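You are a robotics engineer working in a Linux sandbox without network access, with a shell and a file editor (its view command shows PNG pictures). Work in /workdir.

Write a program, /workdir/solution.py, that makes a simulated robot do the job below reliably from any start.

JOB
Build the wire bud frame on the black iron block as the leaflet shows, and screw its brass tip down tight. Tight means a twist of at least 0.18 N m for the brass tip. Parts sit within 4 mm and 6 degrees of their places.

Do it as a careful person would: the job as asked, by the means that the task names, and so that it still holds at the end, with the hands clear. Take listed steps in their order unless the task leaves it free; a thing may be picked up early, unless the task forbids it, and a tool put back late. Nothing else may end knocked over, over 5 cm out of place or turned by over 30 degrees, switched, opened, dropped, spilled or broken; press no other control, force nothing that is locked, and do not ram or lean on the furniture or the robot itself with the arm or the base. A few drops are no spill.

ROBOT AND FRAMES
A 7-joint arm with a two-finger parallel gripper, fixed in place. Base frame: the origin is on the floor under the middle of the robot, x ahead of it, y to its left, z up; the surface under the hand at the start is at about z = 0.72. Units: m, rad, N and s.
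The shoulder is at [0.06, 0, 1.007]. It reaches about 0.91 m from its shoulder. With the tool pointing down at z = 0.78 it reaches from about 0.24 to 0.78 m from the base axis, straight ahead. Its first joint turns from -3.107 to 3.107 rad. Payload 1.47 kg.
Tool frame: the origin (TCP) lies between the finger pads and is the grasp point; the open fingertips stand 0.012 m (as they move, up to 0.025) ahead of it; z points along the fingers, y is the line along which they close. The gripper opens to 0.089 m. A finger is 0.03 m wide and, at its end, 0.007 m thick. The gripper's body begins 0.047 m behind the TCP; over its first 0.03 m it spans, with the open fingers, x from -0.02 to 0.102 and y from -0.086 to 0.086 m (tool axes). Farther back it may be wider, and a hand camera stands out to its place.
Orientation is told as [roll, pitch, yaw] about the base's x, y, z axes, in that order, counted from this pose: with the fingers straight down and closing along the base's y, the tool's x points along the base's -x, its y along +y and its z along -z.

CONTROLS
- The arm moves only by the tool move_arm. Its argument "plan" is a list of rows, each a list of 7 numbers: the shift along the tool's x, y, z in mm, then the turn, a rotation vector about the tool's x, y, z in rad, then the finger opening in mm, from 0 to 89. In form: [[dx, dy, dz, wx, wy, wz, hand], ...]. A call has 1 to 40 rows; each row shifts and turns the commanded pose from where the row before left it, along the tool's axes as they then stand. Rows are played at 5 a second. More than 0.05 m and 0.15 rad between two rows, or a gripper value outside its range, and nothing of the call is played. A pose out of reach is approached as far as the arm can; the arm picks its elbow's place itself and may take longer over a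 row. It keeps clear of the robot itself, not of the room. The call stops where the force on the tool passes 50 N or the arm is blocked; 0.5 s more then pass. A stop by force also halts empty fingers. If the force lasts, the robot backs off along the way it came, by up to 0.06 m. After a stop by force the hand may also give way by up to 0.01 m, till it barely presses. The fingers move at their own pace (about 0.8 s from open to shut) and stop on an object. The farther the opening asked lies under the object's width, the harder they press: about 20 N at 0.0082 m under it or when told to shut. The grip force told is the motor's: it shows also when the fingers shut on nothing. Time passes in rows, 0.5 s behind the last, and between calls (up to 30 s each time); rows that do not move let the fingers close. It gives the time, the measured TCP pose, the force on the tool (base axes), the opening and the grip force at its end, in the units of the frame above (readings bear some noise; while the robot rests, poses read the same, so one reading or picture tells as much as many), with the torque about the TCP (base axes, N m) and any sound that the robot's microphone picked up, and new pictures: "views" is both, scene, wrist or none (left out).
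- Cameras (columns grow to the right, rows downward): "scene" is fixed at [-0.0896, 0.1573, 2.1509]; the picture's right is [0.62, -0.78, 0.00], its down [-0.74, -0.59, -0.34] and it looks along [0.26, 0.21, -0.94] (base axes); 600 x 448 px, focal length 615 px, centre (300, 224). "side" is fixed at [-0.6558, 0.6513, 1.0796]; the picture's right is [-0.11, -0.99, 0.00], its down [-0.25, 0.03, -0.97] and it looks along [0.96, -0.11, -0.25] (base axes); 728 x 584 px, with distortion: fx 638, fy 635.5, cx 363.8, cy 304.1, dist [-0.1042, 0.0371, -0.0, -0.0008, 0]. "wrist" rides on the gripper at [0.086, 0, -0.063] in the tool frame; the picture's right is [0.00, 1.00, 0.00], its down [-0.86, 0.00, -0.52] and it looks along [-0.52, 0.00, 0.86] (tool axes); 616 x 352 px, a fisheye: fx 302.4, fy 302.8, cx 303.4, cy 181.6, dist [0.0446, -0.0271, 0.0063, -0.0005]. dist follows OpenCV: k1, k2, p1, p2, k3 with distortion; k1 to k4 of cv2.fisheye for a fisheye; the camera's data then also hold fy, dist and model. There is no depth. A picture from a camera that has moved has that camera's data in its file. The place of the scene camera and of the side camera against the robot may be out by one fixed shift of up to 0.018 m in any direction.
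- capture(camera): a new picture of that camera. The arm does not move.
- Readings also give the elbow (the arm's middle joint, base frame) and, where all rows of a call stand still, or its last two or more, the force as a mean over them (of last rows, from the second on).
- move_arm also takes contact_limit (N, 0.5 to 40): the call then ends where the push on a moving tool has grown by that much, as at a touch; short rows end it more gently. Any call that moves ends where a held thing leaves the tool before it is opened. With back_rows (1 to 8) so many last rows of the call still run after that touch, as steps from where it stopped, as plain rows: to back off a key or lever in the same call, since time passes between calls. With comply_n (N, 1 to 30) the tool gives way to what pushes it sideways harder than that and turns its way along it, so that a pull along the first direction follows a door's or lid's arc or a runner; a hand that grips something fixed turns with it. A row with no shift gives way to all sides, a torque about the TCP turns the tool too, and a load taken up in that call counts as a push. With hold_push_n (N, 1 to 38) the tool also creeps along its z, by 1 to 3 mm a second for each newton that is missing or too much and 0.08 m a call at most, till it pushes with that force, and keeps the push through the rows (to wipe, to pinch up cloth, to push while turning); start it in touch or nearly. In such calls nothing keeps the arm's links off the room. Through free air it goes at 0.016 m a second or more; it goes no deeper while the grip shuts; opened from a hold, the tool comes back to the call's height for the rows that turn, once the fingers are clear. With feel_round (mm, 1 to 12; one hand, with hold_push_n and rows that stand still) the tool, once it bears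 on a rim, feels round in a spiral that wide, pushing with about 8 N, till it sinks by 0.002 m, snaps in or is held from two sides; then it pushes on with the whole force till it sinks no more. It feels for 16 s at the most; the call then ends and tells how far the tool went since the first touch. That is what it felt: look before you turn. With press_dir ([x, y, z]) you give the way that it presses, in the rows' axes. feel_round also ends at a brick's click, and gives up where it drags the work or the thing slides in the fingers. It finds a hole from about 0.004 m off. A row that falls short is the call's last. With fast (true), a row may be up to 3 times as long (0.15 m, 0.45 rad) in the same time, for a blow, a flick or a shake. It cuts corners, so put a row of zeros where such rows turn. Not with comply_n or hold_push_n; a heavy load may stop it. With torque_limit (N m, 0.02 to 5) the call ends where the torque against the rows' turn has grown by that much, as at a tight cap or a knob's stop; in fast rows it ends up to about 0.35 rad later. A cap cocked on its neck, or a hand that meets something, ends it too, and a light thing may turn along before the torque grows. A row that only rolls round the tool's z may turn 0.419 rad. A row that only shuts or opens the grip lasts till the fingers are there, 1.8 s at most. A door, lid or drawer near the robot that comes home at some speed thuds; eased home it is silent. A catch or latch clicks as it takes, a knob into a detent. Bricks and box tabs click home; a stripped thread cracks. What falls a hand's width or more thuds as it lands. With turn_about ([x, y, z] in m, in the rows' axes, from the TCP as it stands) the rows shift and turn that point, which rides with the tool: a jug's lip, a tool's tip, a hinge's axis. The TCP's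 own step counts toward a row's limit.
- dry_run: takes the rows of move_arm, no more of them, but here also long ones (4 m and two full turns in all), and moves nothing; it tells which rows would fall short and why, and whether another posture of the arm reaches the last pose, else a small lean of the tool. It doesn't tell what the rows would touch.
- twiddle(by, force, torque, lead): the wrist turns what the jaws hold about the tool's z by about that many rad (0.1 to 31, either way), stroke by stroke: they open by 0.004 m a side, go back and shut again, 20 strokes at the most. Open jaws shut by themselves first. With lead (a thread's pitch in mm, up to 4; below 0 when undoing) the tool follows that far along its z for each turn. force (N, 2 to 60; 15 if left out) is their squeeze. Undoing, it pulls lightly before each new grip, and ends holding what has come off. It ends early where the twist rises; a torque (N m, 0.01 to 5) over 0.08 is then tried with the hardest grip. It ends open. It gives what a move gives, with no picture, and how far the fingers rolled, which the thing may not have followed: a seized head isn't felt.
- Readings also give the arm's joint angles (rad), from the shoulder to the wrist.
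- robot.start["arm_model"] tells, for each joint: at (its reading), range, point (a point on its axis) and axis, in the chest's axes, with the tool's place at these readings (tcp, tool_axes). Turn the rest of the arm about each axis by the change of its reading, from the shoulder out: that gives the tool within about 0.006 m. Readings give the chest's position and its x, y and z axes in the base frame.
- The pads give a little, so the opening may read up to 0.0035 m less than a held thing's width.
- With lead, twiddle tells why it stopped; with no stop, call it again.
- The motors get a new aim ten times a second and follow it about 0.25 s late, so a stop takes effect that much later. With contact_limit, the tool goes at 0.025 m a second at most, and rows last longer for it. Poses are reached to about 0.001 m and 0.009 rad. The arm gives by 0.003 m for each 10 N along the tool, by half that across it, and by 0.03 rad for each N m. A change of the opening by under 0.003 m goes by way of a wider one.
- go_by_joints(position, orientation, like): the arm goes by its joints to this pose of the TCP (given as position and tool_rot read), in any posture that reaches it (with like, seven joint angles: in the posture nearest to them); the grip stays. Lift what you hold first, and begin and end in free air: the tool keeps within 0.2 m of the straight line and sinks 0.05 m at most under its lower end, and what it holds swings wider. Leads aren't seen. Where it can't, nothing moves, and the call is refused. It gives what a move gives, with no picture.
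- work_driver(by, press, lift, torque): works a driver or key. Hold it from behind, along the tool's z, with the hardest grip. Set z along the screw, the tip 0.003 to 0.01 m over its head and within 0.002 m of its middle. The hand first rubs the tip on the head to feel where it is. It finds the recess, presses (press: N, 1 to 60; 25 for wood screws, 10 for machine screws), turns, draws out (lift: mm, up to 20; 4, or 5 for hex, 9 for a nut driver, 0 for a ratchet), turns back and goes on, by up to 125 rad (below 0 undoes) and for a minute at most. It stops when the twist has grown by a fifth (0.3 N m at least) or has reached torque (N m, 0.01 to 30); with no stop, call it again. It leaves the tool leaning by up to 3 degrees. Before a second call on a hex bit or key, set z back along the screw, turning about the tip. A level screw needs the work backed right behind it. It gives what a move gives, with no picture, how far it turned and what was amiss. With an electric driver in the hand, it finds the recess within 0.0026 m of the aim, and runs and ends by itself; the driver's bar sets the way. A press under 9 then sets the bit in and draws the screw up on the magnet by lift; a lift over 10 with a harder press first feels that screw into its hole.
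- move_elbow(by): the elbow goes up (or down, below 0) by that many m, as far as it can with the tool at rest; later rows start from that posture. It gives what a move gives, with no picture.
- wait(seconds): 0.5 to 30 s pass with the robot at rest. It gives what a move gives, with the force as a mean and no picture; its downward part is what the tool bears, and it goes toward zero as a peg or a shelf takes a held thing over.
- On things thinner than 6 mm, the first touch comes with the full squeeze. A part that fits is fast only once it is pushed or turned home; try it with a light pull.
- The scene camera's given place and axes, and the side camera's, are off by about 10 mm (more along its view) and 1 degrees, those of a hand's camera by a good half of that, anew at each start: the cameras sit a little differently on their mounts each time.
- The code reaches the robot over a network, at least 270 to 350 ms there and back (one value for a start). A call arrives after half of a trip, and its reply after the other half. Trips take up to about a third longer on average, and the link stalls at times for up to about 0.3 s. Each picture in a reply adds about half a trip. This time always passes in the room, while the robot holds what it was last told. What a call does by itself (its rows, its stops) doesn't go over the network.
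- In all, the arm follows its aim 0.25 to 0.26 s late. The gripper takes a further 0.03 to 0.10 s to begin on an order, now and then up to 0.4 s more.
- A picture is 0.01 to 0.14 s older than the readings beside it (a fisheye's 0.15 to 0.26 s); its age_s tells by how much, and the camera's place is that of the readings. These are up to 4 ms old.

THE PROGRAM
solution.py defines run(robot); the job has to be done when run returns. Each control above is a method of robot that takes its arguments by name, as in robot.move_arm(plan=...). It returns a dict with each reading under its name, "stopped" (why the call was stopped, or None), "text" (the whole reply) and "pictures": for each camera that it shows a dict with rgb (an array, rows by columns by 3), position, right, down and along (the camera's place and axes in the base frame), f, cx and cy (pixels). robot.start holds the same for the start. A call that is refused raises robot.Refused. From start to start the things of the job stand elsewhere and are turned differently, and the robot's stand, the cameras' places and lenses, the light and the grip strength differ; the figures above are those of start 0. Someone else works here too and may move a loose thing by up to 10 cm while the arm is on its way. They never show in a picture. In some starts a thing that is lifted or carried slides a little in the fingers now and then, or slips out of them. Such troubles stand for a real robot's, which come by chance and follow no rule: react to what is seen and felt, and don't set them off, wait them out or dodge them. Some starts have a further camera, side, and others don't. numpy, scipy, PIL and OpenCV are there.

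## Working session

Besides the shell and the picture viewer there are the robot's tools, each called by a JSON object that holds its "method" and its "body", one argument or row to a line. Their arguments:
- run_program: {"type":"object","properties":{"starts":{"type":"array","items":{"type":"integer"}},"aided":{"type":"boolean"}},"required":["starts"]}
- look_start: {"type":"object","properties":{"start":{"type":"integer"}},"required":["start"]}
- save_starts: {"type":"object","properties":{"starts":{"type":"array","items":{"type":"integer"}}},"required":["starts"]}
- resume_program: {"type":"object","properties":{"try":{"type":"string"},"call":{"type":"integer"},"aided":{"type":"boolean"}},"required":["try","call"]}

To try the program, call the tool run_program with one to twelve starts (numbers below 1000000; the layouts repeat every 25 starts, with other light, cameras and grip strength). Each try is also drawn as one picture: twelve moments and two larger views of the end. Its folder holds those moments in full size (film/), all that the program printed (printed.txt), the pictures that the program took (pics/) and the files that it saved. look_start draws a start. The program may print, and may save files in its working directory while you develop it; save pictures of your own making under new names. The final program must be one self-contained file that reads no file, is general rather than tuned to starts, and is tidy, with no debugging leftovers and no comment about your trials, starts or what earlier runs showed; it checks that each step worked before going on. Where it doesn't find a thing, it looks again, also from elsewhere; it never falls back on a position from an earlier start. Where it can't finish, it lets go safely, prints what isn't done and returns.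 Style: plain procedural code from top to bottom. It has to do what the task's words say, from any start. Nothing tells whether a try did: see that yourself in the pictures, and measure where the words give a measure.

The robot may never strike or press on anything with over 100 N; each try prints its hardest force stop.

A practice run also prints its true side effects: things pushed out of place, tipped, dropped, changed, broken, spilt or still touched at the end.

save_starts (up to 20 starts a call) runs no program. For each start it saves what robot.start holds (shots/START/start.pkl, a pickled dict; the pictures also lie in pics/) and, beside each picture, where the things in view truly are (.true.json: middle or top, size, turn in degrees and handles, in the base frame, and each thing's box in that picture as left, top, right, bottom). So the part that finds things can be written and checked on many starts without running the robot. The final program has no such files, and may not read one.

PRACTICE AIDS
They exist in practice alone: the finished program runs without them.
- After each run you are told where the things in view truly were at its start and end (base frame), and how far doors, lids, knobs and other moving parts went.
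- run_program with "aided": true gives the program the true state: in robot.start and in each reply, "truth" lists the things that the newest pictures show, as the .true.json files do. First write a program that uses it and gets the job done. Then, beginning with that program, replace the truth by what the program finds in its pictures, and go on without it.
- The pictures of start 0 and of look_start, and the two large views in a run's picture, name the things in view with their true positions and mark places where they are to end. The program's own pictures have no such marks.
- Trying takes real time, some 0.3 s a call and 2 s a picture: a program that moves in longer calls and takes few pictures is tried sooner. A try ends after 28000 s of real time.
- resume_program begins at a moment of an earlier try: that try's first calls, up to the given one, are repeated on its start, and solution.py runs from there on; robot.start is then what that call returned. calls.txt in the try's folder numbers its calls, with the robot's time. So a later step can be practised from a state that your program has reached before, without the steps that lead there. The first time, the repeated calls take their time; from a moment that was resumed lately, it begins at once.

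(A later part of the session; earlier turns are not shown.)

View /tmp/a.png

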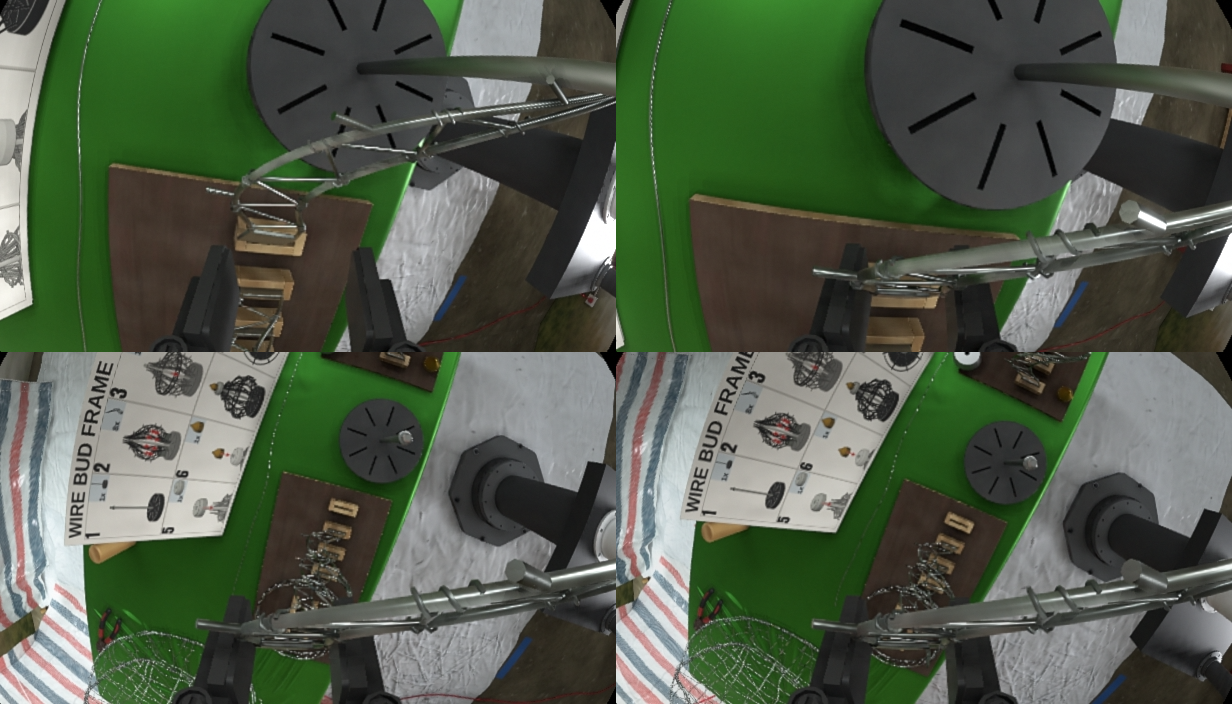

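```bash
cd /workdir && wc -l src/*.py && cat mk.sh && cat src/a_head.py src/b_move.py
```

```text
   205 src/a_head.py
   230 src/b_move.py
    73 src/c_cam.py
    77 src/d_block.py
    89 src/e_board.py
    27 src/f_prong.py
   184 src/g_parts.py
   105 src/g_ribspot.py
   107 src/h_survey.py
   138 src/i_room.py
   344 src/j_grip.py
   229 src/k_steps.py
   185 src/l_ribs.py
   317 src/m_fallen.py
    40 src/z_run.py
  2350 total
#!/bin/bash
cd /workdir; cat src/[a-y]_*.py "$@" dev/dbg.py > solution.py; python3 -m py_compile solution.py
"""Builds the wire bud frame on the iron block: ribs, band, hoops, crown cup and brass tip.

Lengths are in metres and angles in radians; finger openings are in millimetres.
"""
from itertools import product
from types import SimpleNamespace

import cv2
import numpy as np
from scipy import ndimage
from scipy.optimize import least_squares
from scipy.spatial import cKDTree
from scipy.spatial.transform import Rotation

UP = np.array([0.0, 0.0, 1.0])
MM = 0.001

# The robot.
TOOL_DOWN = np.diag([-1.0, 1.0, -1.0])
SHOULDER = np.array([0.06, 0.0, 1.007])
CAMERA_AT = np.array([0.0862, 0.0, -0.0628])
CAMERA_AXES = np.array([[0.0, -0.856, -0.517], [1.0, 0.0, 0.0], [0.0, -0.517, 0.856]])
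FOREARM_RADIUS = 0.055

# The room that each box of the hand should have, from the fingertips to the wrist, and the cost of a collision.
HAND_ROOM = np.array([4, 5, 8, 10, 14, 14, 16, 20]) * MM
BLOCKED = 100.0

# The block, with heights counted from its top. Its rod ends in the threaded stud.
BLOCK_RADIUS, BLOCK_HEIGHT, ROD_HEIGHT = 0.070, 0.030, 0.227
SLOT_MIDDLE, SLOT_DEPTH = 0.043, 0.024

# The two parts boards, left (1) and right (-1): half sizes and places, away from the robot and toward the block.
BOARD_HEIGHT = 0.009
BOARD_HALF = np.array([0.100, 0.190])
HOLDERS = [(-0.020, 0.158), (-0.020, 0.116), (-0.020, 0.074), (-0.020, 0.032)]
HOLDER_HALF, HOLDER_HEIGHT, RAIL_HEIGHT = (0.026, 0.012), 0.027, 0.020
RAILS = {1: [((-0.020, -0.090), (0.005, 0.052)), ((0.020, -0.090), (0.005, 0.052))],
         -1: [((0.0, -0.030), (0.086, 0.005)), ((0.0, -0.110), (0.086, 0.005))]}
FREE_SPOTS = [(1, 0.055, 0.100), (1, 0.055, 0.020), (1, -0.065, 0.090), (-1, 0.055, 0.100), (-1, 0.055, 0.030),
              (-1, -0.065, 0.090), (-1, 0.0, -0.070)]

# A loose rib is laid flat beside the holders, or propped on two of them: that point of it on their edge, at that slope.
RIB_BEDS = [(outward, inward) for outward in (0.06, 0.145) for inward in (0.06, -0.02)]
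RIB_PROPS = [(0.006, 0.137), (0.006, 0.095), (0.006, 0.053)]
RIB_PROPPED_AT, RIB_PROPPED_SLOPE = np.array([0.0194, 0.0, 0.061]), 0.157

# The leaflet leans behind the block: half its width, its depth, its height and its slope.
LEAFLET_HALF, LEAFLET_DEPTH, LEAFLET_HEIGHT, LEAFLET_SLOPE = 0.210, 0.193, 0.265, 2.0

# A rib's wires in millimetres, outward and upward from the middle of its foot's lower edge.
RIB_WIRES = [
    [(15, 24), (18.5, 33), (28.5, 48), (37, 63), (41.5, 76), (42, 94), (38.5, 112), (32, 128), (23, 144), (11.5, 158),
     (-1.5, 174), (-10.5, 186), (-19, 198), (-25.5, 212), (-26.5, 233)],
    [(-15, 24), (-12, 37), (-5, 48.5), (4, 63), (12.5, 78), (14.5, 94), (13, 110), (9, 125), (3.5, 139), (-9, 166),
     (-19, 186), (-25, 200), (-27, 214)],
    [(18, 33), (-5, 48.5), (37, 63), (12.5, 78), (42, 94), (13, 110), (32, 128), (3.5, 139), (12, 157), (-9, 166)],
    [(42, 74.5), (55, 74.5)], [(26, 140.5), (38, 140.5)], [(-10, 186), (3, 186)]]
RIB_FOOT = np.array([-0.013, 0.0, -0.110])
RIB_GRIP, RIB_PRONG, RIB_HEIGHT = (0.009, 0.169), (0.054, 0.075), 0.234

# Where a fallen rib can be taken: outward and upward in millimetres, the slant of its edges if they run side by side.
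RIB_HOLDS = [(0, 4, 0.0), (14, 52, 0.52), (26.8, 100, -0.05), (24.5, 114, -0.2), (15, 140, None),
             (2, 162, None), (-13, 185, None)]
RIB_THICKNESS, RIB_WIDTH = 3.0, 31.0

# How far the fingers reach past its round wires: enough to lift it, or only enough to drag it.
FIRM_BITE, SLIGHT_BITE = 0.004, -0.001

# The parts. Heights count from a part's middle, and seat is that middle's height over the block's top.
# The pads bear on a part between the heights of side, where it is width millimetres thick, and end at reach.
RIB = SimpleNamespace(name="rib", side=(0.0, 0.0), reach=-0.010, match=0.4, wire=0.0026)
BAND = SimpleNamespace(name="woven band", radius=0.0905, half=0.0115, seat=0.0635, side=(0.002, 0.010), reach=-0.004,
                       match=0.5, width=4.0, wire=0.0032, wires=(-0.010, 0.010), home=(1, 0.0, -0.090),
                       pinch_radius=0.0899)
LARGE_HOOP = SimpleNamespace(name="large hoop", radius=0.0725, half=0.0035, seat=0.121, side=(0.0, 0.0), reach=-0.008,
                             match=0.6, width=6.5, wire=0.005, wires=(0.0,), home=(-1, 0.0, -0.070), pinch_radius=0.0707)
SMALL_HOOP = SimpleNamespace(name="small hoop", radius=0.036, half=0.0035, seat=0.166, side=(0.0, 0.0), reach=-0.010,
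                             match=0.6, width=77.0, wire=0.005, wires=(0.0,), home=(1, 0.0, -0.090))
CUP = SimpleNamespace(name="crown cup", radius=0.025, half=0.011, seat=0.205, side=(-0.006, 0.004), reach=-0.008,
                      match=0.62, width=50.0, profile=np.array([(-11, 25), (4, 25), (11, 21)]) * MM)
TIP = SimpleNamespace(name="brass tip", radius=0.013, half=0.018, seat=0.234, side=(-0.014, -0.005), reach=-0.015,
                      match=0.5, width=26.0, profile=np.array([(-18, 13), (-4.5, 13), (0, 11.2), (8, 5.8), (18, 1.3)]) * MM)
RINGS = (BAND, LARGE_HOOP, SMALL_HOOP)
PARTS = (*RINGS, CUP, TIP)

# The tip lies on its knurl or on its cone: the tilt of its axis and the height of its middle.
TIP_ON_ITS_SIDE = [(np.pi / 2, 0.013), (1.885, 0.011)]

# The opening of fingers that hold the tip by its base and its point.
TIP_LENGTH = 35.0

THREAD_PITCH, TWIST = 1.25, 0.27

# Places to look at when a part is sought: from the block, away from the robot and to the left, and the camera's side.
TABLE_SWEEP = [(0.05, -0.3, 0.0), (-0.1, -0.25, 0.0), (-0.03, -0.5, -1.0), (-0.1, -0.05, 2.3), (0.12, -0.15, -1.5),
               (0.0, 0.3, 0.0), (-0.1, 0.15, -2.3), (0.12, 0.15, 1.5), (-0.03, 0.5, 1.0), (0.0, -0.35, 2.0)]

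# Offsets in millimetres at which a rib's foot is tried on its slot: along and across it.
SLOT_PROBES = ([(0, 0), (0, 0), (-2.5, 0), (2.5, 0), (-5, 0), (5, 0), (0, 1.5), (0, -1.5), (-7.5, 0), (7.5, 0)]
               + [(along, across) for along in (-2.5, 2.5, -5, 5) for across in (1.5, -1.5)]
               + [(-10, 0), (10, 0), (-12.5, 0), (12.5, 0), (0, 3), (0, -3)])

# A rib that is held by its edges is slid over its slot instead: the twists that are tried, and the side to start from.
SLOT_SLIDES = [(0.0, 1), (0.06, -1), (-0.06, 1), (0.0, -1)]

# Offsets in millimetres at which a part is tried on the stud: along and across the fingers' closing line.
STUD_PROBES = [(0, 0), (0, 1.4), (0, -1.4), (1.2, 0), (-1.2, 0), (0, 0), (0, 2.8), (0, -2.8),
               (1.2, 1.4), (-1.2, 1.4), (1.2, -1.4), (-1.2, -1.4), (0, 0), (0, 4.2), (0, -4.2), (0, 0)]

S = SimpleNamespace()


class Unfinished(Exception):
    """A step that cannot be completed."""


# ---------------------------------------------------------------- geometry

def turn(vector):
    return Rotation.from_rotvec(vector).as_matrix()


def turn_of(matrix):
    return Rotation.from_matrix(matrix).as_rotvec()


def wrap(angle, period=2 * np.pi):
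    return (angle + period / 2) % period - period / 2


def heading(angle):
    """Level unit vectors for one angle or an array of angles."""
    return np.stack([np.cos(angle), np.sin(angle), np.zeros_like(angle)], -1)


def angle_of(vector):
    return float(np.arctan2(vector[1], vector[0]))


def bearing(point):
    """Direction of a point as seen from the shoulder."""
    return angle_of(point - SHOULDER)


def unit(vector):
    return vector / (np.linalg.norm(vector, axis=-1, keepdims=True) + 1e-12)


def angle_between(one, other):
    return float(np.arccos(np.clip(one @ other, -1, 1)))


def level(vector):
    return np.array([vector[0], vector[1], 0.0])


def at_height(point, z):
    return np.array([point[0], point[1], z])


def upright(yaw):
    """Tool axes with the fingers straight down and the camera on the side that yaw points to."""
    return turn(UP * (yaw + np.pi)) @ TOOL_DOWN


def placed(places, axes, points):
    """Where points that ride with a body come to lie in each of its poses."""
    return places[..., None, :] + points @ np.swapaxes(axes, -1, -2)


def axes_about(axis):
    """Axes whose third is the given one, and whose first is level."""
    first = unit(np.cross(UP, axis)) if abs(axis[2]) < 0.99999 else heading(0.0)
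    return np.stack([first, np.cross(axis, first), axis], 1)


def along_wires(wires, step):
    """Evenly spread points on some polylines, and the direction of the line at each."""
    points, directions = [], []
    for wire in wires:
        for start, end in zip(wire, wire[1:]):
            count = max(1, round(np.linalg.norm(end - start) / step))
            points += [start + (end - start) * (k + 0.5) / count for k in range(count)]
            directions += [unit(end - start)] * count
    return np.array(points), np.array(directions)


def swung(pose, pivot, rotation):
    """A pose turned about a pivot by a rotation vector."""
    return pivot + turn(rotation) @ (pose[0] - pivot), turn(rotation) @ pose[1]


def circle(radius, height, count):
    return radius * heading(np.linspace(0, 2 * np.pi, count + 1)) + height * UP


def shape_parts():
    """Gives each part its points in its own axes; those of wire parts come with the wire's direction."""
    wires = [np.insert(np.array(wire) * MM, 1, 0.0, axis=1) + RIB_FOOT for wire in RIB_WIRES]
    RIB.points, RIB.directions = along_wires(wires, 0.007)
    for ring in RINGS:
        ring.points, ring.directions = along_wires([circle(ring.radius, height, 72) for height in ring.wires], 1.0)
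    for solid in (CUP, TIP):
        solid.points = np.vstack([circle(radius, height, 16) for height, radius in solid.profile])

# ---------------------------------------------------------------- moving

def reading():
    """The measured place and axes of the tool."""
    axes = Rotation.from_euler("xyz", S.reply["tool_rot"]).as_matrix() @ TOOL_DOWN
    return np.array(S.reply["position"], float), axes


def stretch(place, axes):
    """Distance from the shoulder to the wrist; the arm is straight at 0.649."""
    arm = place - SHOULDER
    axial = (arm * axes[..., 2]).sum(-1)
    return np.hypot(np.linalg.norm(np.cross(arm, axes[..., 2]), axis=-1) - 0.076, axial - 0.247)


def leaned(place, axes, angle):
    """The axes turned, by one angle or several, so that the fingers point away from the robot."""
    return turn(np.multiply.outer(angle, heading(bearing(place) - np.pi / 2))) @ axes


def holding(point, place, axes, limit=0.632):
    """The tool pose that puts a point of the tool at a place, leaning no more than the reach asks."""
    leaning = leaned(place, axes, np.arange(0.0, 1.3, 0.01))
    places = place - leaning @ point
    least = np.maximum(stretch(places, leaning), limit).argmin()
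    return places[least], leaning[least]


def within_reach(place, axes, limit=0.632):
    return holding(np.zeros(3), place, axes, limit)


def lean_and_roll(place, axes):
    """Splits tool axes into a lean from the vertical and the wrist's roll from its middle."""
    pivot = np.cross(-UP, axes[:, 2])
    lean = pivot / max(np.linalg.norm(pivot), 1e-9) * np.arccos(np.clip(-axes[2, 2], -1, 1))
    return lean, wrap(angle_of(turn(-lean) @ axes[:, 0]) - bearing(place))


def line(start, end, step=0.045, swing=0.14):
    """Poses along a straight line, turning the shortest way."""
    rotation = turn_of(start[1].T @ end[1])
    count = max(1, int(np.ceil(max(np.linalg.norm(end[0] - start[0]) / step, np.linalg.norm(rotation) / swing))))
    return [(start[0] + (end[0] - start[0]) * k / count, start[1] @ turn(rotation * k / count))
            for k in range(1, count + 1)]


def arc(start, end):
    """Poses along a curve round the robot that keeps the wrist's roll within its range."""
    def numbers(pose):
        lean, roll = lean_and_roll(*pose)
        return np.r_[np.linalg.norm(level(pose[0] - SHOULDER)), bearing(pose[0]), pose[0][2], roll, lean]

    def pose_of(x):
        place = at_height(SHOULDER + x[0] * heading(x[1]), x[2])
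        return within_reach(place, turn(x[4:]) @ upright(x[1] + x[3]), limit)

    limit = max(0.63, stretch(*start), stretch(*end)) + 0.002
    first, last = numbers(start), numbers(end)
    way = np.hypot(max(first[0], last[0]) * (last[1] - first[1]), np.linalg.norm((last - first)[[0, 2]]))
    swing = np.hypot(last[1] + last[3] - first[1] - first[3], np.linalg.norm(last[4:] - first[4:]))
    count = max(1, int(np.ceil(max(way / 0.044, swing / 0.135))))
    poses = [start]
    for k in range(1, count + 1):
        poses += line(poses[-1], end if k == count else pose_of(first + (last - first) * k / count), 0.049, 0.148)
    return poses[1:]


def play(poses, still=0, views="none", **options):
    """Sends the tool through the poses and keeps track of its commanded pose. True if nothing stopped it."""
    poses = [step for pair in zip([S.pose, *poses], poses) for step in line(*pair, 0.0495, 0.149)]
    poses += [poses[-1] if poses else S.pose] * still
    while poses:
        batch, poses = poses[:40], poses[40:]
        trail = [S.pose] + batch
        plan = [[*(a[1].T @ (b[0] - a[0]) / MM), *turn_of(a[1].T @ b[1]), S.opening] for a, b in zip(trail, batch)]
        S.reply = S.robot.move_arm(plan=np.array(plan, float).tolist(), views="none" if poses else views, **options)
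        S.pose = batch[-1]
        place, axes = reading()
        if S.reply["stopped"]:
            steps = [pose for a, b in zip(trail, batch) for pose in line(a, b, 0.3 * MM, 0.003)]
            S.pose = min(steps, key=lambda pose: np.linalg.norm(pose[0] - place)
                         + 0.1 * np.linalg.norm(turn_of(pose[1].T @ axes)))
        fell_short = "out of reach" in S.reply["text"]
        if fell_short or "now the measured one" in S.reply["text"] or np.linalg.norm(S.pose[0] - place) > 0.008:
            S.pose = (place, axes)
        if fell_short or S.reply["stopped"]:
            return False
    if still >= 2:
        S.pose = (reading()[0], S.pose[1])
    return True


def move(place, axes=None, step=0.045, **options):
    """A straight move of the tool."""
    return play(line(S.pose, (place, S.pose[1] if axes is None else axes), step), **options)


def fingers(opening, still=2, **options):
    S.opening = opening
    play([], still, **options)


def joint_frames(angles):
    """Tool pose, joint points and joint axes of the arm at these joint angles."""
    model = S.robot.start["arm_model"]
    chest = np.array(S.robot.start["chest position"])
    rotation, shift, points, axes = np.eye(3), np.zeros(3), [], []
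    for axis, point, angle, rest in zip(model["axis"], model["point"], angles, model["at"]):
        axis, point = unit(np.array(axis)), chest + point
        points.append(rotation @ point + shift)
        axes.append(rotation @ axis)
        step = turn(axis * (angle - rest))
        shift, rotation = shift + rotation @ (point - step @ point), rotation @ step
    tool = rotation @ (chest + model["tcp"]) + shift, rotation @ np.array(model["tool_axes"]).T
    return tool, np.array(points), np.array(axes)


def plain_posture(place, axes):
    """Joint angles for a pose with the elbow up."""
    angles = np.array([bearing(place), 0, 0, 1.8, 0, 1.2, -lean_and_roll(place, axes)[1]])
    for _ in range(40):
        tool, points, joints = joint_frames(angles)
        jacobian = np.vstack([np.cross(joints, tool[0] - points).T, 0.3 * joints.T])
        jacobian[:, 2] = 0
        miss = np.r_[place - tool[0], 0.3 * turn_of(axes @ tool[1].T)]
        change = jacobian.T @ np.linalg.solve(jacobian @ jacobian.T + 1e-4 * np.eye(6), miss)
        angles += change / max(1.0, np.abs(change).max() / 0.3)
    return angles


def go_by_joints(place, axes):
    """Goes to a pose high over the table and takes up the plain posture there."""
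    angles = Rotation.from_matrix(axes @ TOOL_DOWN).as_euler("xyz")
    try:
        S.reply = S.robot.go_by_joints(position=place.tolist(), orientation=angles.tolist(),
                                       like=plain_posture(place, axes).tolist())
    except S.robot.Refused:
        return play(arc(S.pose, (place, axes)))
    S.pose = reading() if S.reply["stopped"] else (place, axes)
    return not S.reply["stopped"]


def elbow_up():
    """Brings the elbow back over the arm's line, so that the forearm stays high."""
    if abs(S.reply["joint angles"][2]) > 0.35:
        S.reply = S.robot.move_elbow(by=0.3)


def viewpoint(target, distance, yaw, slant=0.3, floor=0.0):
    """A tool pose that shows the target from that distance, with the camera on the yaw side.

    slant is the angle between the line of sight and the fingers; floor is the lowest height of the tool.
    """
    for angle in np.arange(0.0, 1.3, 0.03):
        axes = leaned(target, upright(yaw), angle)
        sight = axes @ np.array([-np.sin(slant), 0, np.cos(slant)])
        place = target - sight * distance - axes @ CAMERA_AT
        place = place - sight * max(0.0, floor - place[2]) / max(-sight[2], 0.3)
        if stretch(place, axes) < 0.625:
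            break
    return place, axes


def look_from(pose):
    """Goes there, comes to rest and takes a picture with the hand's camera."""
    play(arc(S.pose, pose), still=3, views="wrist")
    return wrist_picture()


def carry(point, places, axes, start=None, limit=0.632):
    """Poses that take a point of the tool along straight lines through the places."""
    poses = [start or S.pose]
    for place in places:
        here = poses[-1][0] + poses[-1][1] @ point
        for waypoint, _ in line((here, axes), (place, axes), 0.04):
            poses += line(poses[-1], holding(point, waypoint, axes, limit), 0.049)
    return poses[1:]


def where(point):
    """Measured place of a point that rides with the tool."""
    place, axes = reading()
    return place + axes @ point


def in_tool(place):
    """A place in the tool's measured axes."""
    origin, axes = reading()
    return axes.T @ (place - origin)


def aim(point, target, loose=None):
    """Brings a point of the tool over the target, as finely as the arm's millimetre steps allow.

    A miss in the direction loose counts for less.
    """
    weights = np.eye(3) if loose is None else np.eye(3) - 0.6 * np.outer(loose, loose)
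    steps = patch(np.zeros(3), 0.0, span(MM, MM), span(MM, MM)).reshape(-1, 3)
    for _ in range(4):
        miss = level(target - where(point))
        options = np.round(miss / MM) * MM + steps
        costs = np.linalg.norm((miss - options) @ weights, axis=1)
        if np.linalg.norm(miss @ weights) < max(0.5 * MM, costs.min() + 0.15 * MM):
            break
        if not move(S.pose[0] + options[costs.argmin()], still=1):
            break


def clear_height():
    """A height of the tool at which the fingers pass over everything."""
    return max([S.block[2] + 0.268] + [centre[2] + 0.06 for centre, _ in S.poses.values()])


def rise():
    """Straight up to the clear height; a move that is cut short is taken up again."""
    for _ in range(3):
        if S.pose[0][2] < clear_height() - MM:
            play(carry(np.zeros(3), [at_height(S.pose[0], clear_height())], S.pose[1], limit=0.64))


def gap():
    """The measured opening of the fingers in millimetres."""
    return S.reply["finger_gap"] / MM


def touch_down(distance, force=2.0):
    """Lowers the tool slowly until it meets something. True if it did."""
    return not move(S.pose[0] - distance * UP, step=MM, contact_limit=force)
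```

```bash
cd /workdir && cat src/l_ribs.py src/z_run.py
```

```text
# ---------------------------------------------------------------- the ribs

def on_rib(foot, axes, offsets):
    """A point of a rib, given its foot and the axes of a tool that would grip it squarely."""
    return foot + offsets[0] * axes[:, 0] - offsets[1] * axes[:, 2]


def rib_tilt(stand):
    """How far the newest picture shows the rib in a slot or a holder to tilt outward; None if it shows none."""
    axes = upright(stand.yaw)
    expected = on_rib(stand.foot, axes, RIB_PRONG)
    seen, contrast = prong_end(wrist_picture(), expected + 0.008 * axes[:, 0], axes[:, 0], axes[:, 1], 0.017, 0.006)
    note('look', (seen - expected) @ axes * 1000, contrast)
    return float((seen - expected) @ axes[:, 0] / 0.064) if contrast > 0.85 else None


def rib_grip(stand, tilt=0.0):
    """The tool pose that grips the rib in a slot or a holder."""
    axes = turn(heading(stand.yaw + np.pi / 2) * tilt) @ upright(stand.yaw)
    return within_reach(on_rib(stand.foot, axes, RIB_GRIP), axes, 0.642)


def grip_rib(stand, tilt=0.0):
    """Comes down over a standing rib and shuts the fingers on it. True if they hold it."""
    S.opening = 28.0
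    place, axes = rib_grip(stand, tilt)
    play(arc(S.pose, within_reach(at_height(place, clear_height()), axes)))
    elbow_up()
    S.tag = 'down'
    if not play(carry(np.zeros(3), [place], axes, limit=0.642)):
        return False
    S.tag = 'closed'
    fingers(0.0, 3, views="wrist")
    return 1.5 < gap() < 5.0


def let_go_of_rib():
    fingers(16.0, 2)
    rise()


def stands_upright(stand):
    """Checks by eye, and in doubt by touch, that a rib stands in a slot or a holder; rights it if it is wedged."""
    missed = False
    for _ in range(5):
        S.tag = 'over'
        look_from(within_reach(at_height(rib_grip(stand)[0], clear_height()), upright(stand.yaw)))
        tilt = None if missed else rib_tilt(stand)
        stand.filled = True
        if tilt is not None and abs(tilt) < 0.045:
            return True
        missed = not grip_rib(stand, tilt or 0.0)
        felt = 0.0 if missed else rib_tilt(stand) or 0.0
        if abs(felt) >= 0.045:
            S.tag = 'right'
            play(line(S.pose, rib_grip(stand, (tilt or 0.0) - felt), 0.006))
        let_go_of_rib()
        if abs(felt) < 0.045 and not (missed and tilt):
            stand.filled = not missed
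            return stand.filled
    raise Unfinished("a rib does not stand upright")


def held_prong():
    """Where the held rib's lowest prong ends, along the tool's x; None if it is not seen."""
    place, axes = reading()
    expected = place + axes @ np.array([RIB_PRONG[0] - RIB_GRIP[0], 0.0, RIB_GRIP[1] - RIB_PRONG[1]])
    seen, contrast = prong_end(wrist_picture(), expected, axes[:, 0], axes[:, 1], 0.014, 0.002)
    note('prong', (in_tool(seen) - in_tool(expected)) * 1000, contrast)
    return in_tool(seen)[0] if contrast > 0.6 else None


def check_rib():
    if gap() < S.opening + 1.0:
        raise Lost


def carry_rib(foot, stand):
    """Lifts the gripped rib and brings it just over a slot or a holder, a little outward of it."""
    beside = stand.foot + stand.depth * UP + 0.025 * heading(stand.yaw)
    high = S.block[2] + RIB_HEIGHT + 0.011
    S.tag = 'lift'
    poses = line(S.pose, (S.pose[0] + 0.024 * UP, S.pose[1]), 0.008)
    poses += carry(foot, [at_height(where(foot), high)], S.pose[1], poses[-1])
    poses += arc(poses[-1], holding(foot, at_height(beside, high), upright(stand.yaw)))
    poses += carry(foot, [beside + 0.040 * UP], upright(stand.yaw), poses[-1], 0.64)
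    if not play(poses, still=3, views="wrist") or gap() < 1.0:
        raise Lost


def lower_foot(foot, stand, depth, force=3.0):
    """Lowers the rib's foot to a depth under the mouth of a slot, or until it meets something. Gives its depth."""
    mouth = stand.foot[2] + stand.depth
    S.tag = 'push'
    move(S.pose[0] - (where(foot)[2] - mouth + depth) * UP, contact_limit=force)
    check_rib()
    return mouth - where(foot)[2]


def feel_sag(foot, axes, stand):
    """Touches the rib's foot down beside a slot. Gives how much lower it hangs than was thought."""
    beside = stand.foot + stand.depth * UP + 0.007 * heading(stand.yaw + np.pi / 2)
    play(carry(foot, [beside + 0.040 * UP], axes, limit=0.643))
    sag = 0.5 * MM - lower_foot(foot, stand, 0.008, 2.0)
    move(S.pose[0] + 0.005 * UP, still=2, views="wrist")
    return sag


def goes_home(foot, stand):
    """Tries the rib's foot on the slot below it and pushes it home; if it does not go in, lifts it again."""
    depth = lower_foot(foot, stand, stand.depth + 0.004)
    note('depth', depth * 1000, gap())
    if depth < 0.005:
        move(S.pose[0] + (depth + 0.005) * UP, still=2, views="wrist")
    elif depth < stand.depth - 0.003:
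        lower_foot(foot, stand, stand.depth + 0.002, 6.0)
    return depth >= 0.005


def insert_rib(foot, square, stand, before=None):
    """Feels for the slot with the foot of a rib that is held by its faces. True if the rib went in.

    square are the tool's axes for an upright rib; before is where the prong was seen when the rib was gripped.
    """
    outward, aside = heading(stand.yaw), heading(stand.yaw + np.pi / 2)
    mouth, slid = stand.foot + stand.depth * UP, 0.0
    sag = max(0.0, feel_sag(foot, square, stand))
    for along, across in SLOT_PROBES:
        now = None if before is None else held_prong()
        slid = slid if now is None else now - before
        shift = 1.6 * (slid - 0.26 * sag) * (max(abs(slid), sag / 3) > 0.7 * MM) + along * MM
        point = foot + (shift * outward - sag * UP) @ square
        axes = turn(aside * max(0.0, shift - 0.002) / RIB_GRIP[1]) @ square
        target = mouth + across * MM * aside
        S.tag = 'aim'
        play(carry(point, [target + 0.005 * UP], axes, limit=0.643), still=2)
        aim(point, target, outward)
        note('probe', along, across, 'slid', slid * 1000, 'sag', sag * 1000, 'shift', shift * 1000)
        if goes_home(point, stand):
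            return True
    return False


def move_rib(source, target):
    """Takes the rib from one slot or holder to another. Where it falls on the way, that is noted."""
    for _ in range(3):
        if not stands_upright(source):
            return
        S.fallen, S.width = source.foot, RIB_THICKNESS
        if grip_rib(source):
            foot, before = in_tool(source.foot) * [1, 0, 1], held_prong()
            try:
                carry_rib(foot, target)
                if not insert_rib(foot, upright(target.yaw), target, before):
                    source.filled = False
                    return lay_rib_down((foot - upright(0.0).T @ RIB_FOOT, upright(0.0).T))
            except Lost:
                note('LOST', S.reply['text'].splitlines()[-1][:50], S.reply['position'], [(t['centre'], t['tilt']) for t in S.reply.get('truth') or [] if t['name'] == 'wire rib' and t['tilt'] > 2])
                S.fallen = where(foot)
            else:
                S.tag = 'open'
                source.filled, S.fallen = False, target.foot
                let_go_of_rib()
                stands_upright(target)
                return
        let_go_of_rib()
    source.filled = False


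def set_ribs():
    """Fills the slots from the far side to the near one, each from the next holder on its own side."""
    disturbed = False
    for _ in range(40):
        empty = [index for index, slot in enumerate(S.slots) if not slot.filled]
        full = [index for index, holder in enumerate(S.holders) if holder.filled]
        if len(full) < len(empty):
            disturbed = True
            recover_rib()
        elif empty:
            move_rib(S.holders[min(full, key=lambda index: ((index - empty[0]) % 2, index))], S.slots[empty[0]])
        elif not disturbed or all([stands_upright(slot) for slot in S.slots]):
            return
    raise Unfinished("not all ribs stand in their slots")


# ---------------------------------------------------------------- the job

def find_small_parts():
    """Makes sure that the places of the cup and the tip are known, so that the hand can keep clear of them."""
    for part in (CUP, TIP):
        if part.name not in S.poses:
            find_part(part)


def stand_clear():
    """Sets down whatever is still in the fingers, and takes the hand up and away from the work."""
    S.pose = reading()
    if gap() > S.opening + 1.0:
        move(S.pose[0] - 0.35 * UP, contact_limit=3.0)
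        fingers(min(89.0, gap() + 12), 3)
    play(carry(np.zeros(3), [at_height(S.pose[0], max(S.pose[0][2], 1.13))], S.pose[1]))


def run(robot):
    S.robot, S.reply, S.opening = robot, robot.start, 89.0
    S.mount, S.balance = np.zeros(6), np.ones(3)
    S.boards, S.poses, S.missed = {}, {}, []
    S.pose = reading()
    shape_parts()
    remaining = ["ribs"] + [part.name for part in PARTS]
    try:
        survey()
        set_ribs()
        remaining.pop(0)
        find_small_parts()
        for part in PARTS:
            set_part(part)
            remaining.pop(0)
        print("The frame is built and its tip is tight.")
    except (Unfinished, robot.Refused) as trouble:
        note('UNFINISHED', trouble)
        print(f"Stopped: {trouble}. Not done: {', '.join(remaining)}.")
    stand_clear()
```

```bash
cd /workdir && cat src/m_fallen.py
```

```text
# ---------------------------------------------------------------- a fallen rib

def find_rib():
    """Looks for the loose rib where it fell, then all along the table, and notes its pose. Gives the pictures."""
    last, finds = S.poses.pop(RIB.name, None), []
    fall = at_height(S.fallen + 0.06 * heading(table_yaw()), table_height() + 0.03)
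    places = sorted((on_table(0.04, leftward) + 0.03 * UP for leftward in span(0.36, 0.18)),
                    key=lambda place: np.linalg.norm(place - fall))
    for attempt, place in enumerate([None] * bool(last) + [fall, fall] + places):
        score, pose, pictures = RIB.match, last, []
        if place is not None:
            S.tag = 'ribsearch'
            yaws = bearing(place) + np.array([2.0, 0.7, -0.7, -2.0]) + 0.5 * (attempt % 2)
            pictures = [look_from(viewpoint(place, 0.36, yaw, 0.55, clear_height())) for yaw in yaws]
            score, pose = spot_rib(pictures, place, 0.26)
            note('ribsearch', score, pose[0] * 1000, pose[1][:, 1])
        if score > 0.6 * RIB.match:
            S.tag = 'ribstereo'
            pictures += two_views(pose[0], RIB, 0.3)
            score, pose = fit_rib(pictures, rough_rib(pictures, pose)[1])
            note('ribstereo', score, pose[0] * 1000, pose[1][:, 1], pose[1][:, 2])
            again = any(np.linalg.norm(placed(*pose, RIB.points) - other, axis=1).max() < 0.006 for other in finds)
            if score > RIB.match * (0.7 if again else 1.0):
                S.poses[RIB.name], S.fallen = pose, pose[0]
                return pictures
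            finds.append(placed(*pose, RIB.points))
    raise Unfinished("a rib has fallen and was not found")


def rib_choices(pose, width, bite=FIRM_BITE):
    """Ways to take a loose rib by its edges or by its faces, like grip_choices; those cost less that can stand it up.

    The fingers have to reach well past round wires, while the foot's square edges hold at once.
    """
    way = -np.sign(pose[1][2, 1]) * pose[1][:, 1] if abs(pose[1][2, 1]) < 0.995 else -UP
    asides = [0.0] if bite == FIRM_BITE else span(0.003, 0.003)
    for outward, upward, slant in RIB_HOLDS:
        point = pose[0] + pose[1] @ (RIB_FOOT + np.array([outward, 0, upward]) * MM)
        if width == RIB_THICKNESS:
            for angle, camera_side in product(span(np.pi, np.pi / 12), (0, np.pi)):
                square = pose[1] @ turn([0, angle, 0]) @ upright(camera_side)
                yield point, square, 0.0, 4 + 3 * abs(angle) + 25 * (abs(angle) > 0.9 or upward < 100)
        elif slant is not None:
            point += way * (SLIGHT_BITE if upward < 24 else bite)
            for camera_side, lean, aside in product((1, -1), span(0.6, 0.1), asides):
                across = unit(np.cross(way, camera_side * pose[1] @ [np.sin(slant), 0, np.cos(slant)]))
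                awkward = bite == FIRM_BITE and (camera_side < 0 or upward < 100 or lean > 0.15)
                yield (point + aside * across, np.stack([np.cross(across, way), across, way], 1), lean,
                       10 * abs(lean) + 8 * abs(slant) + 20 * awkward)


def plan_rib_grip(pose, bite, stands=None):
    """The cost and the tool pose of the best grip on a loose rib, among the given standing ribs."""
    ways = [(rib_choices(pose, width, bite), width) for width in (RIB_WIDTH, RIB_THICKNESS)]
    return best_way(RIB, ways, np.vstack([obstacles(RIB, stands), placed(*pose, RIB.points)]))


def held_by(tool, pose):
    """A part's pose in the axes of a tool pose."""
    return (pose[0] - tool[0]) @ tool[1], tool[1].T @ pose[1]


def tool_for(held, pose):
    """The tool pose that puts a held part into a pose."""
    axes = pose[1] @ held[1].T
    return pose[0] - axes @ held[0], axes


def in_the_way(grip, stand):
    """Whether a rib in a slot or a holder would hinder the hand on its way down to a pose."""
    places = grip[0] + np.arange(0.0, 0.25, 0.03)[:, None] * UP
    return cost_of_points(placed(*standing(stand), RIB.points), places, np.tile(grip[1], (len(places), 1, 1)),
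                          np.full(len(places), open_for(S.width))).max() >= BLOCKED


def overlap(upper, lower):
    """Whether some of the upper points lie straight over the lower ones."""
    offsets = upper[:, None] - lower
    return bool(((np.linalg.norm(offsets[..., :2], axis=-1) < 0.007) & (offsets[..., 2] > -0.003)).any())


def best_stand(held):
    """The slot or holder into which a rib so held is best put, with the others that have to be empty for it."""
    best = BLOCKED, None, []
    for stand in S.slots + S.holders:
        place, axes = tool_for(held, standing(stand))
        cost = hindrance(place[None], axes[None], S.width + 12, obstacles(RIB, []), (0.03, 0.07, 0.14, 0.2))[0]
        if cost < BLOCKED:
            empty = [other for other in S.slots + S.holders if other is stand or in_the_way((place, axes), other)]
            cost += 25 * sum(other.filled for other in empty) + 3 * (-axes[2, 2] < 0.5) * (abs(wrap(
                angle_of(axes[:, 2]) - bearing(place))) < 0.4)
            best = min(best, (cost, stand, empty), key=lambda plan: plan[0])
    note('stand', best[0], best[1] and best[1].foot * 1000, [other.filled for other in best[2]])
    return best[1:]


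def make_room(stand, keep_empty):
    """Moves a standing rib to a slot or a holder that is not needed empty and is clear of the loose rib."""
    loose = placed(*S.poses[RIB.name], RIB.points)
    for target in S.slots + S.holders:
        if (not target.filled and not any(target is other for other in keep_empty)
                and cKDTree(loose).query(placed(*standing(target), np.vstack([RIB.points, RIB_FOOT])))[0].min() > 0.03):
            fallen = S.fallen
            move_rib(stand, target)
            S.fallen = fallen
            return
    raise Unfinished("there is no room to stand a fallen rib up")


def over_everything(held):
    """A height of the tool at which the held rib clears the frame however it is turned."""
    return S.block[2] + 0.25 + np.linalg.norm(placed(*held, np.vstack([RIB.points, RIB_FOOT])), axis=1).max()


def see_held_rib(held):
    """Checks that the loose rib is still in the fingers, and measures in the newest picture how it sits there now.

    It counts as having stayed in its plane unless another pose fits clearly better.
    """
    check_rib()
    if S.width == RIB_THICKNESS:
        return held
    place, axes = reading()
    pictures, pose = [wrist_picture()], (place + axes @ held[0], axes @ held[1])
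    plane = fit_part(pictures, RIB, pose, [0.002, 0.0, 0.002], [0.0, 0.03, 0.0])
    free = fit_part(pictures, RIB, pose, [0.002, 0.001, 0.001], [0.03, 0.03, 0.03], (where(0.012 * UP), axes))
    score, (centre, turned) = plane if plane[0] > 0.85 * free[0] else free
    note('heldrib', plane[0], free[0], (in_tool(centre) - held[0]) * 1000, np.degrees(turn_of(axes.T @ turned @ held[1].T)), gap())
    return (in_tool(centre), axes.T @ turned) if score > 0.25 else held


def back_off(height):
    """Lets the loose rib go, draws the fingers off it, and goes up to a height and back to the plain posture."""
    S.tag = 'backoff'
    fingers(S.width + 12, 3)
    move(S.pose[0] - 0.035 * S.pose[1][:, 2], step=0.012)
    play(carry(np.zeros(3), [at_height(S.pose[0], height)], S.pose[1]))
    plain = within_reach(S.pose[0], upright(bearing(S.pose[0])))
    play(arc(S.pose, plain))
    go_by_joints(*plain)


def rib_beds():
    """Poses in which a rib may be laid down, each with its cost and the holders that it needs empty."""
    for side, (_, yaw) in S.boards.items():
        for face in (-1, 1):
            flat = turn(UP * yaw) @ turn([0, np.pi / 2, 0]) @ turn(UP * face * np.pi / 2)
            for spot in RIB_PROPS:
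                axes = turn(heading(yaw + np.pi / 2) * RIB_PROPPED_SLOPE) @ flat
                prop = at_height(on_board(side, *spot), table_height() + HOLDER_HEIGHT)
                yield 0.0, (prop - axes @ (RIB_FOOT + RIB_PROPPED_AT), axes), [h for h in S.holders if h.side == side]
            for spot in RIB_BEDS:
                for way in (-1, 1):
                    yield 60.0, (on_board(side, *spot), turn(UP * way * np.pi / 2) @ flat), []


def best_bed(held, per_rib):
    """The tool pose for laying down a rib so held, and the holders to empty for it, at that cost for each filled one."""
    plans = []
    for cost, bed, holders in rib_beds():
        others = obstacles(RIB, S.slots if holders else None)
        lean = lean_and_roll(*tool_for(held, bed))[0]
        excess = max(0.0, np.linalg.norm(lean) - 0.7)
        centre, axes = swung(bed, bed[0], -unit(lean) * excess)
        points = placed(centre, axes, np.vstack([RIB.points, RIB_FOOT]))
        place, tool = tool_for(held, (centre + ((ground(points) - points[:, 2]).max() + 0.006) * UP, axes))
        place = place + max(0.0, 0.004 - lowest_gap(place[None], tool[None], S.width)[0]) * UP
        middle, square, _, _ = min(rib_choices(bed, RIB_WIDTH), key=lambda choice: choice[3])
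        cost += (hindrance(place[None], tool[None], S.width + 12, others)[0] + 40 * excess
                 + min(30.0, hindrance((middle - 0.022 * square[:, 2])[None], square[None], open_for(RIB_WIDTH), others)[0])
                 + crowding(cKDTree(others[:, :2]).query(points[:, :2])[0].min() - 0.003, 0.02)
                 + per_rib * sum(holder.filled for holder in holders))
        plans.append((cost, (place, tool), holders))
    note('bed', np.sort([plan[0] for plan in plans])[:4], min(plans, key=lambda plan: plan[0])[1][0] * 1000)
    return min(plans, key=lambda plan: plan[0])[1:]


def lay_rib_down(held):
    """Lays the held rib down as flat as the grip allows, to take it anew from there."""
    height = over_everything(held)
    play(carry(np.zeros(3), [at_height(S.pose[0], height)], S.pose[1]))
    (place, axes), _ = best_bed(held, 10 * BLOCKED)
    S.tag = 'laydown'
    play(arc(S.pose, within_reach(at_height(place, height), axes)))
    play(carry(np.zeros(3), [place + 0.03 * UP], axes, limit=0.645))
    move(S.pose[0] - 0.036 * UP, step=0.003, contact_limit=3.0, views="wrist")
    S.poses[RIB.name], S.fallen = (where(held[0]), reading()[1] @ held[1]), where(held[0])
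    back_off(clear_height() + 0.05)


def press_down(pose, force, still):
    """Moves the tool to a pose while it creeps up or down to keep a light downward push."""
    play(line(S.pose, pose, 0.002), still, hold_push_n=force, press_dir=(-UP @ S.pose[1]).tolist())
    check_rib()


def slides_under(point, floor, way, steps, force):
    """Slides a point of the held rib along under a light push, a millimetre at a time. True if it drops under floor."""
    for _ in range(steps):
        note('slide', (where(point)[2] - floor) * 1000)
        if where(point)[2] >= floor:
            press_down((S.pose[0] + MM * way, S.pose[1]), force, 3)
    return where(point)[2] < floor


def slide_rib_in(held, stand):
    """Finds the slot with one corner of the foot of a rib that is held by its edges. True if the rib went in."""
    outward, aside = heading(stand.yaw), heading(stand.yaw + np.pi / 2)
    mouth = stand.foot + stand.depth * UP
    for twist, side in SLOT_SLIDES:
        held = see_held_rib(held)
        corner = held[0] + held[1] @ (RIB_FOOT + [0.015, 0.0, 0.0])
        axes = turn(UP * twist) @ tool_for(held, standing(stand))[1]
        start = mouth + 0.012 * outward + 0.006 * side * aside
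        S.tag = 'slide'
        play(carry(corner, [at_height(start, where(corner)[2]), start + 0.01 * UP], turn(0.2 * aside) @ axes,
                   limit=0.645), still=2)
        touch_down(0.02, 1.5)
        press_down(S.pose, 2.0, 4)
        top = max(where(corner)[2], mouth[2] - 0.002)
        note('top', twist, (where(corner) - mouth) @ standing(stand)[1] * 1000)
        if slides_under(corner, top - 1.5 * MM, -side * aside, 12, 2.0):
            slides_under(corner, top - 0.011, outward, 10, 3.0)
            press_down((where(corner) - axes @ corner, axes), 4.0, 12)
            note('sunk', (top - where(corner)[2]) * 1000, gap())
            if where(corner)[2] < top - 0.013:
                return True
        move(S.pose[0] + (top + 0.01 - where(corner)[2]) * UP, step=0.005, still=3, views="wrist")
    return False


def stand_rib_up(held):
    """Lifts the loose rib and stands it in a slot or a holder; where that cannot be done, lays it down anew."""
    height = over_everything(held)
    S.tag = 'riblift'
    poses = line(S.pose, within_reach(S.pose[0] + 0.03 * UP, S.pose[1], 0.645), 0.008)
    play(poses + carry(np.zeros(3), [at_height(S.pose[0], height)], S.pose[1], poses[-1], 0.645), still=3, views="wrist")
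    held = see_held_rib(held)
    stand, empty = best_stand(held)
    if stand and not any(other.filled for other in empty):
        place, axes = tool_for(held, standing(stand))
        S.tag = 'ribturn'
        play(arc(S.pose, within_reach(at_height(place, height), axes)), still=3, views="wrist")
        foot = held[0] + held[1] @ RIB_FOOT
        if slide_rib_in(held, stand) if S.width == RIB_WIDTH else insert_rib(foot, axes, stand):
            S.fallen = stand.foot
            back_off(height)
            measure_boards()
            stands_upright(stand)
            return
    lay_rib_down(held)


def drag_rib(grip):
    """Draws a rib that lies too flat to be lifted by its wires along the ground, to where its foot can be taken."""
    centre, axes = S.poses[RIB.name]
    points = placed(centre, axes, np.vstack([RIB.points, RIB_FOOT + circle(0.015, 0.0, 2)]))
    plans = []
    for shift in np.vstack([circle(distance, 0.0, 12)[1:] for distance in (0.025, 0.05, 0.08)]):
        swept = points + np.linspace(0.4, 1, 4)[:, None, None] * shift
        if (ground(swept, -0.002) < swept[..., 2] + 0.004).all() and shift @ heading(table_yaw()) > -0.03:
            cost = hindrance((grip[0] + shift + 0.004 * UP)[None], grip[1][None], RIB_WIDTH + 12, obstacles(RIB))[0]
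            plans.append((cost + plan_rib_grip((centre + shift, axes), FIRM_BITE, [])[0] + 100 * np.linalg.norm(shift), shift))
    cost, shift = min(plans, key=lambda plan: plan[0], default=(BLOCKED, None))
    note('drag', cost, shift, len(plans))
    if cost >= BLOCKED:
        raise Unfinished("a rib has fallen where the hand cannot take it")
    S.opening, S.width = open_for(RIB_WIDTH), RIB_WIDTH
    if close_on(grip, 0.0):
        S.tag = 'drag'
        move(S.pose[0] + shift, step=0.003, still=2, hold_push_n=1.5)
        S.poses[RIB.name] = centre + level(S.pose[0] - grip[0]), axes
        back_off(clear_height() + 0.05)


def measure_boards():
    """Looks at the boards again, which are light enough to be shifted by a grip on what lies on them."""
    rise()
    S.opening = 10.0
    for side in S.boards:
        measure_board(side)


def recover_rib():
    """Takes one step toward having the loose rib stand again: makes room for the hand, or drags or takes the rib."""
    measure_boards()
    find_small_parts()
    pictures = find_rib()
    pose = S.poses[RIB.name]
    for bite, stands in ((FIRM_BITE, None), (FIRM_BITE, []), (SLIGHT_BITE, None), (SLIGHT_BITE, [])):
        cost, grip = plan_rib_grip(pose, bite, stands)
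        if cost < BLOCKED:
            break
    else:
        raise Unfinished("a rib has fallen where the hand cannot take it")
    empty = [stand for stand in S.slots + S.holders if in_the_way(grip, stand)
             or overlap(placed(*standing(stand), RIB.points), placed(*pose, RIB.points))]
    if bite == FIRM_BITE:
        empty += best_stand(held_by(grip, pose))[1] or best_bed(held_by(grip, pose), 4.0)[1]
    for stand in empty:
        if stand.filled:
            note('make room', stand.foot * 1000)
            return make_room(stand, empty)
    grip = approach(RIB, pictures, lambda: plan_rib_grip(S.poses[RIB.name], bite))
    if grip and bite == SLIGHT_BITE:
        drag_rib(grip)
    elif grip and close_on(grip):
        held = held_by(grip if S.width == RIB_THICKNESS else reading(), S.poses.pop(RIB.name))
        try:
            stand_rib_up(held)
        except Lost:
            note('LOST loose', S.reply['position'])
            S.fallen = where(held[0])
            play(carry(np.zeros(3), [at_height(S.pose[0], over_everything(held))], S.pose[1]))
            back_off(S.pose[0][2])
```

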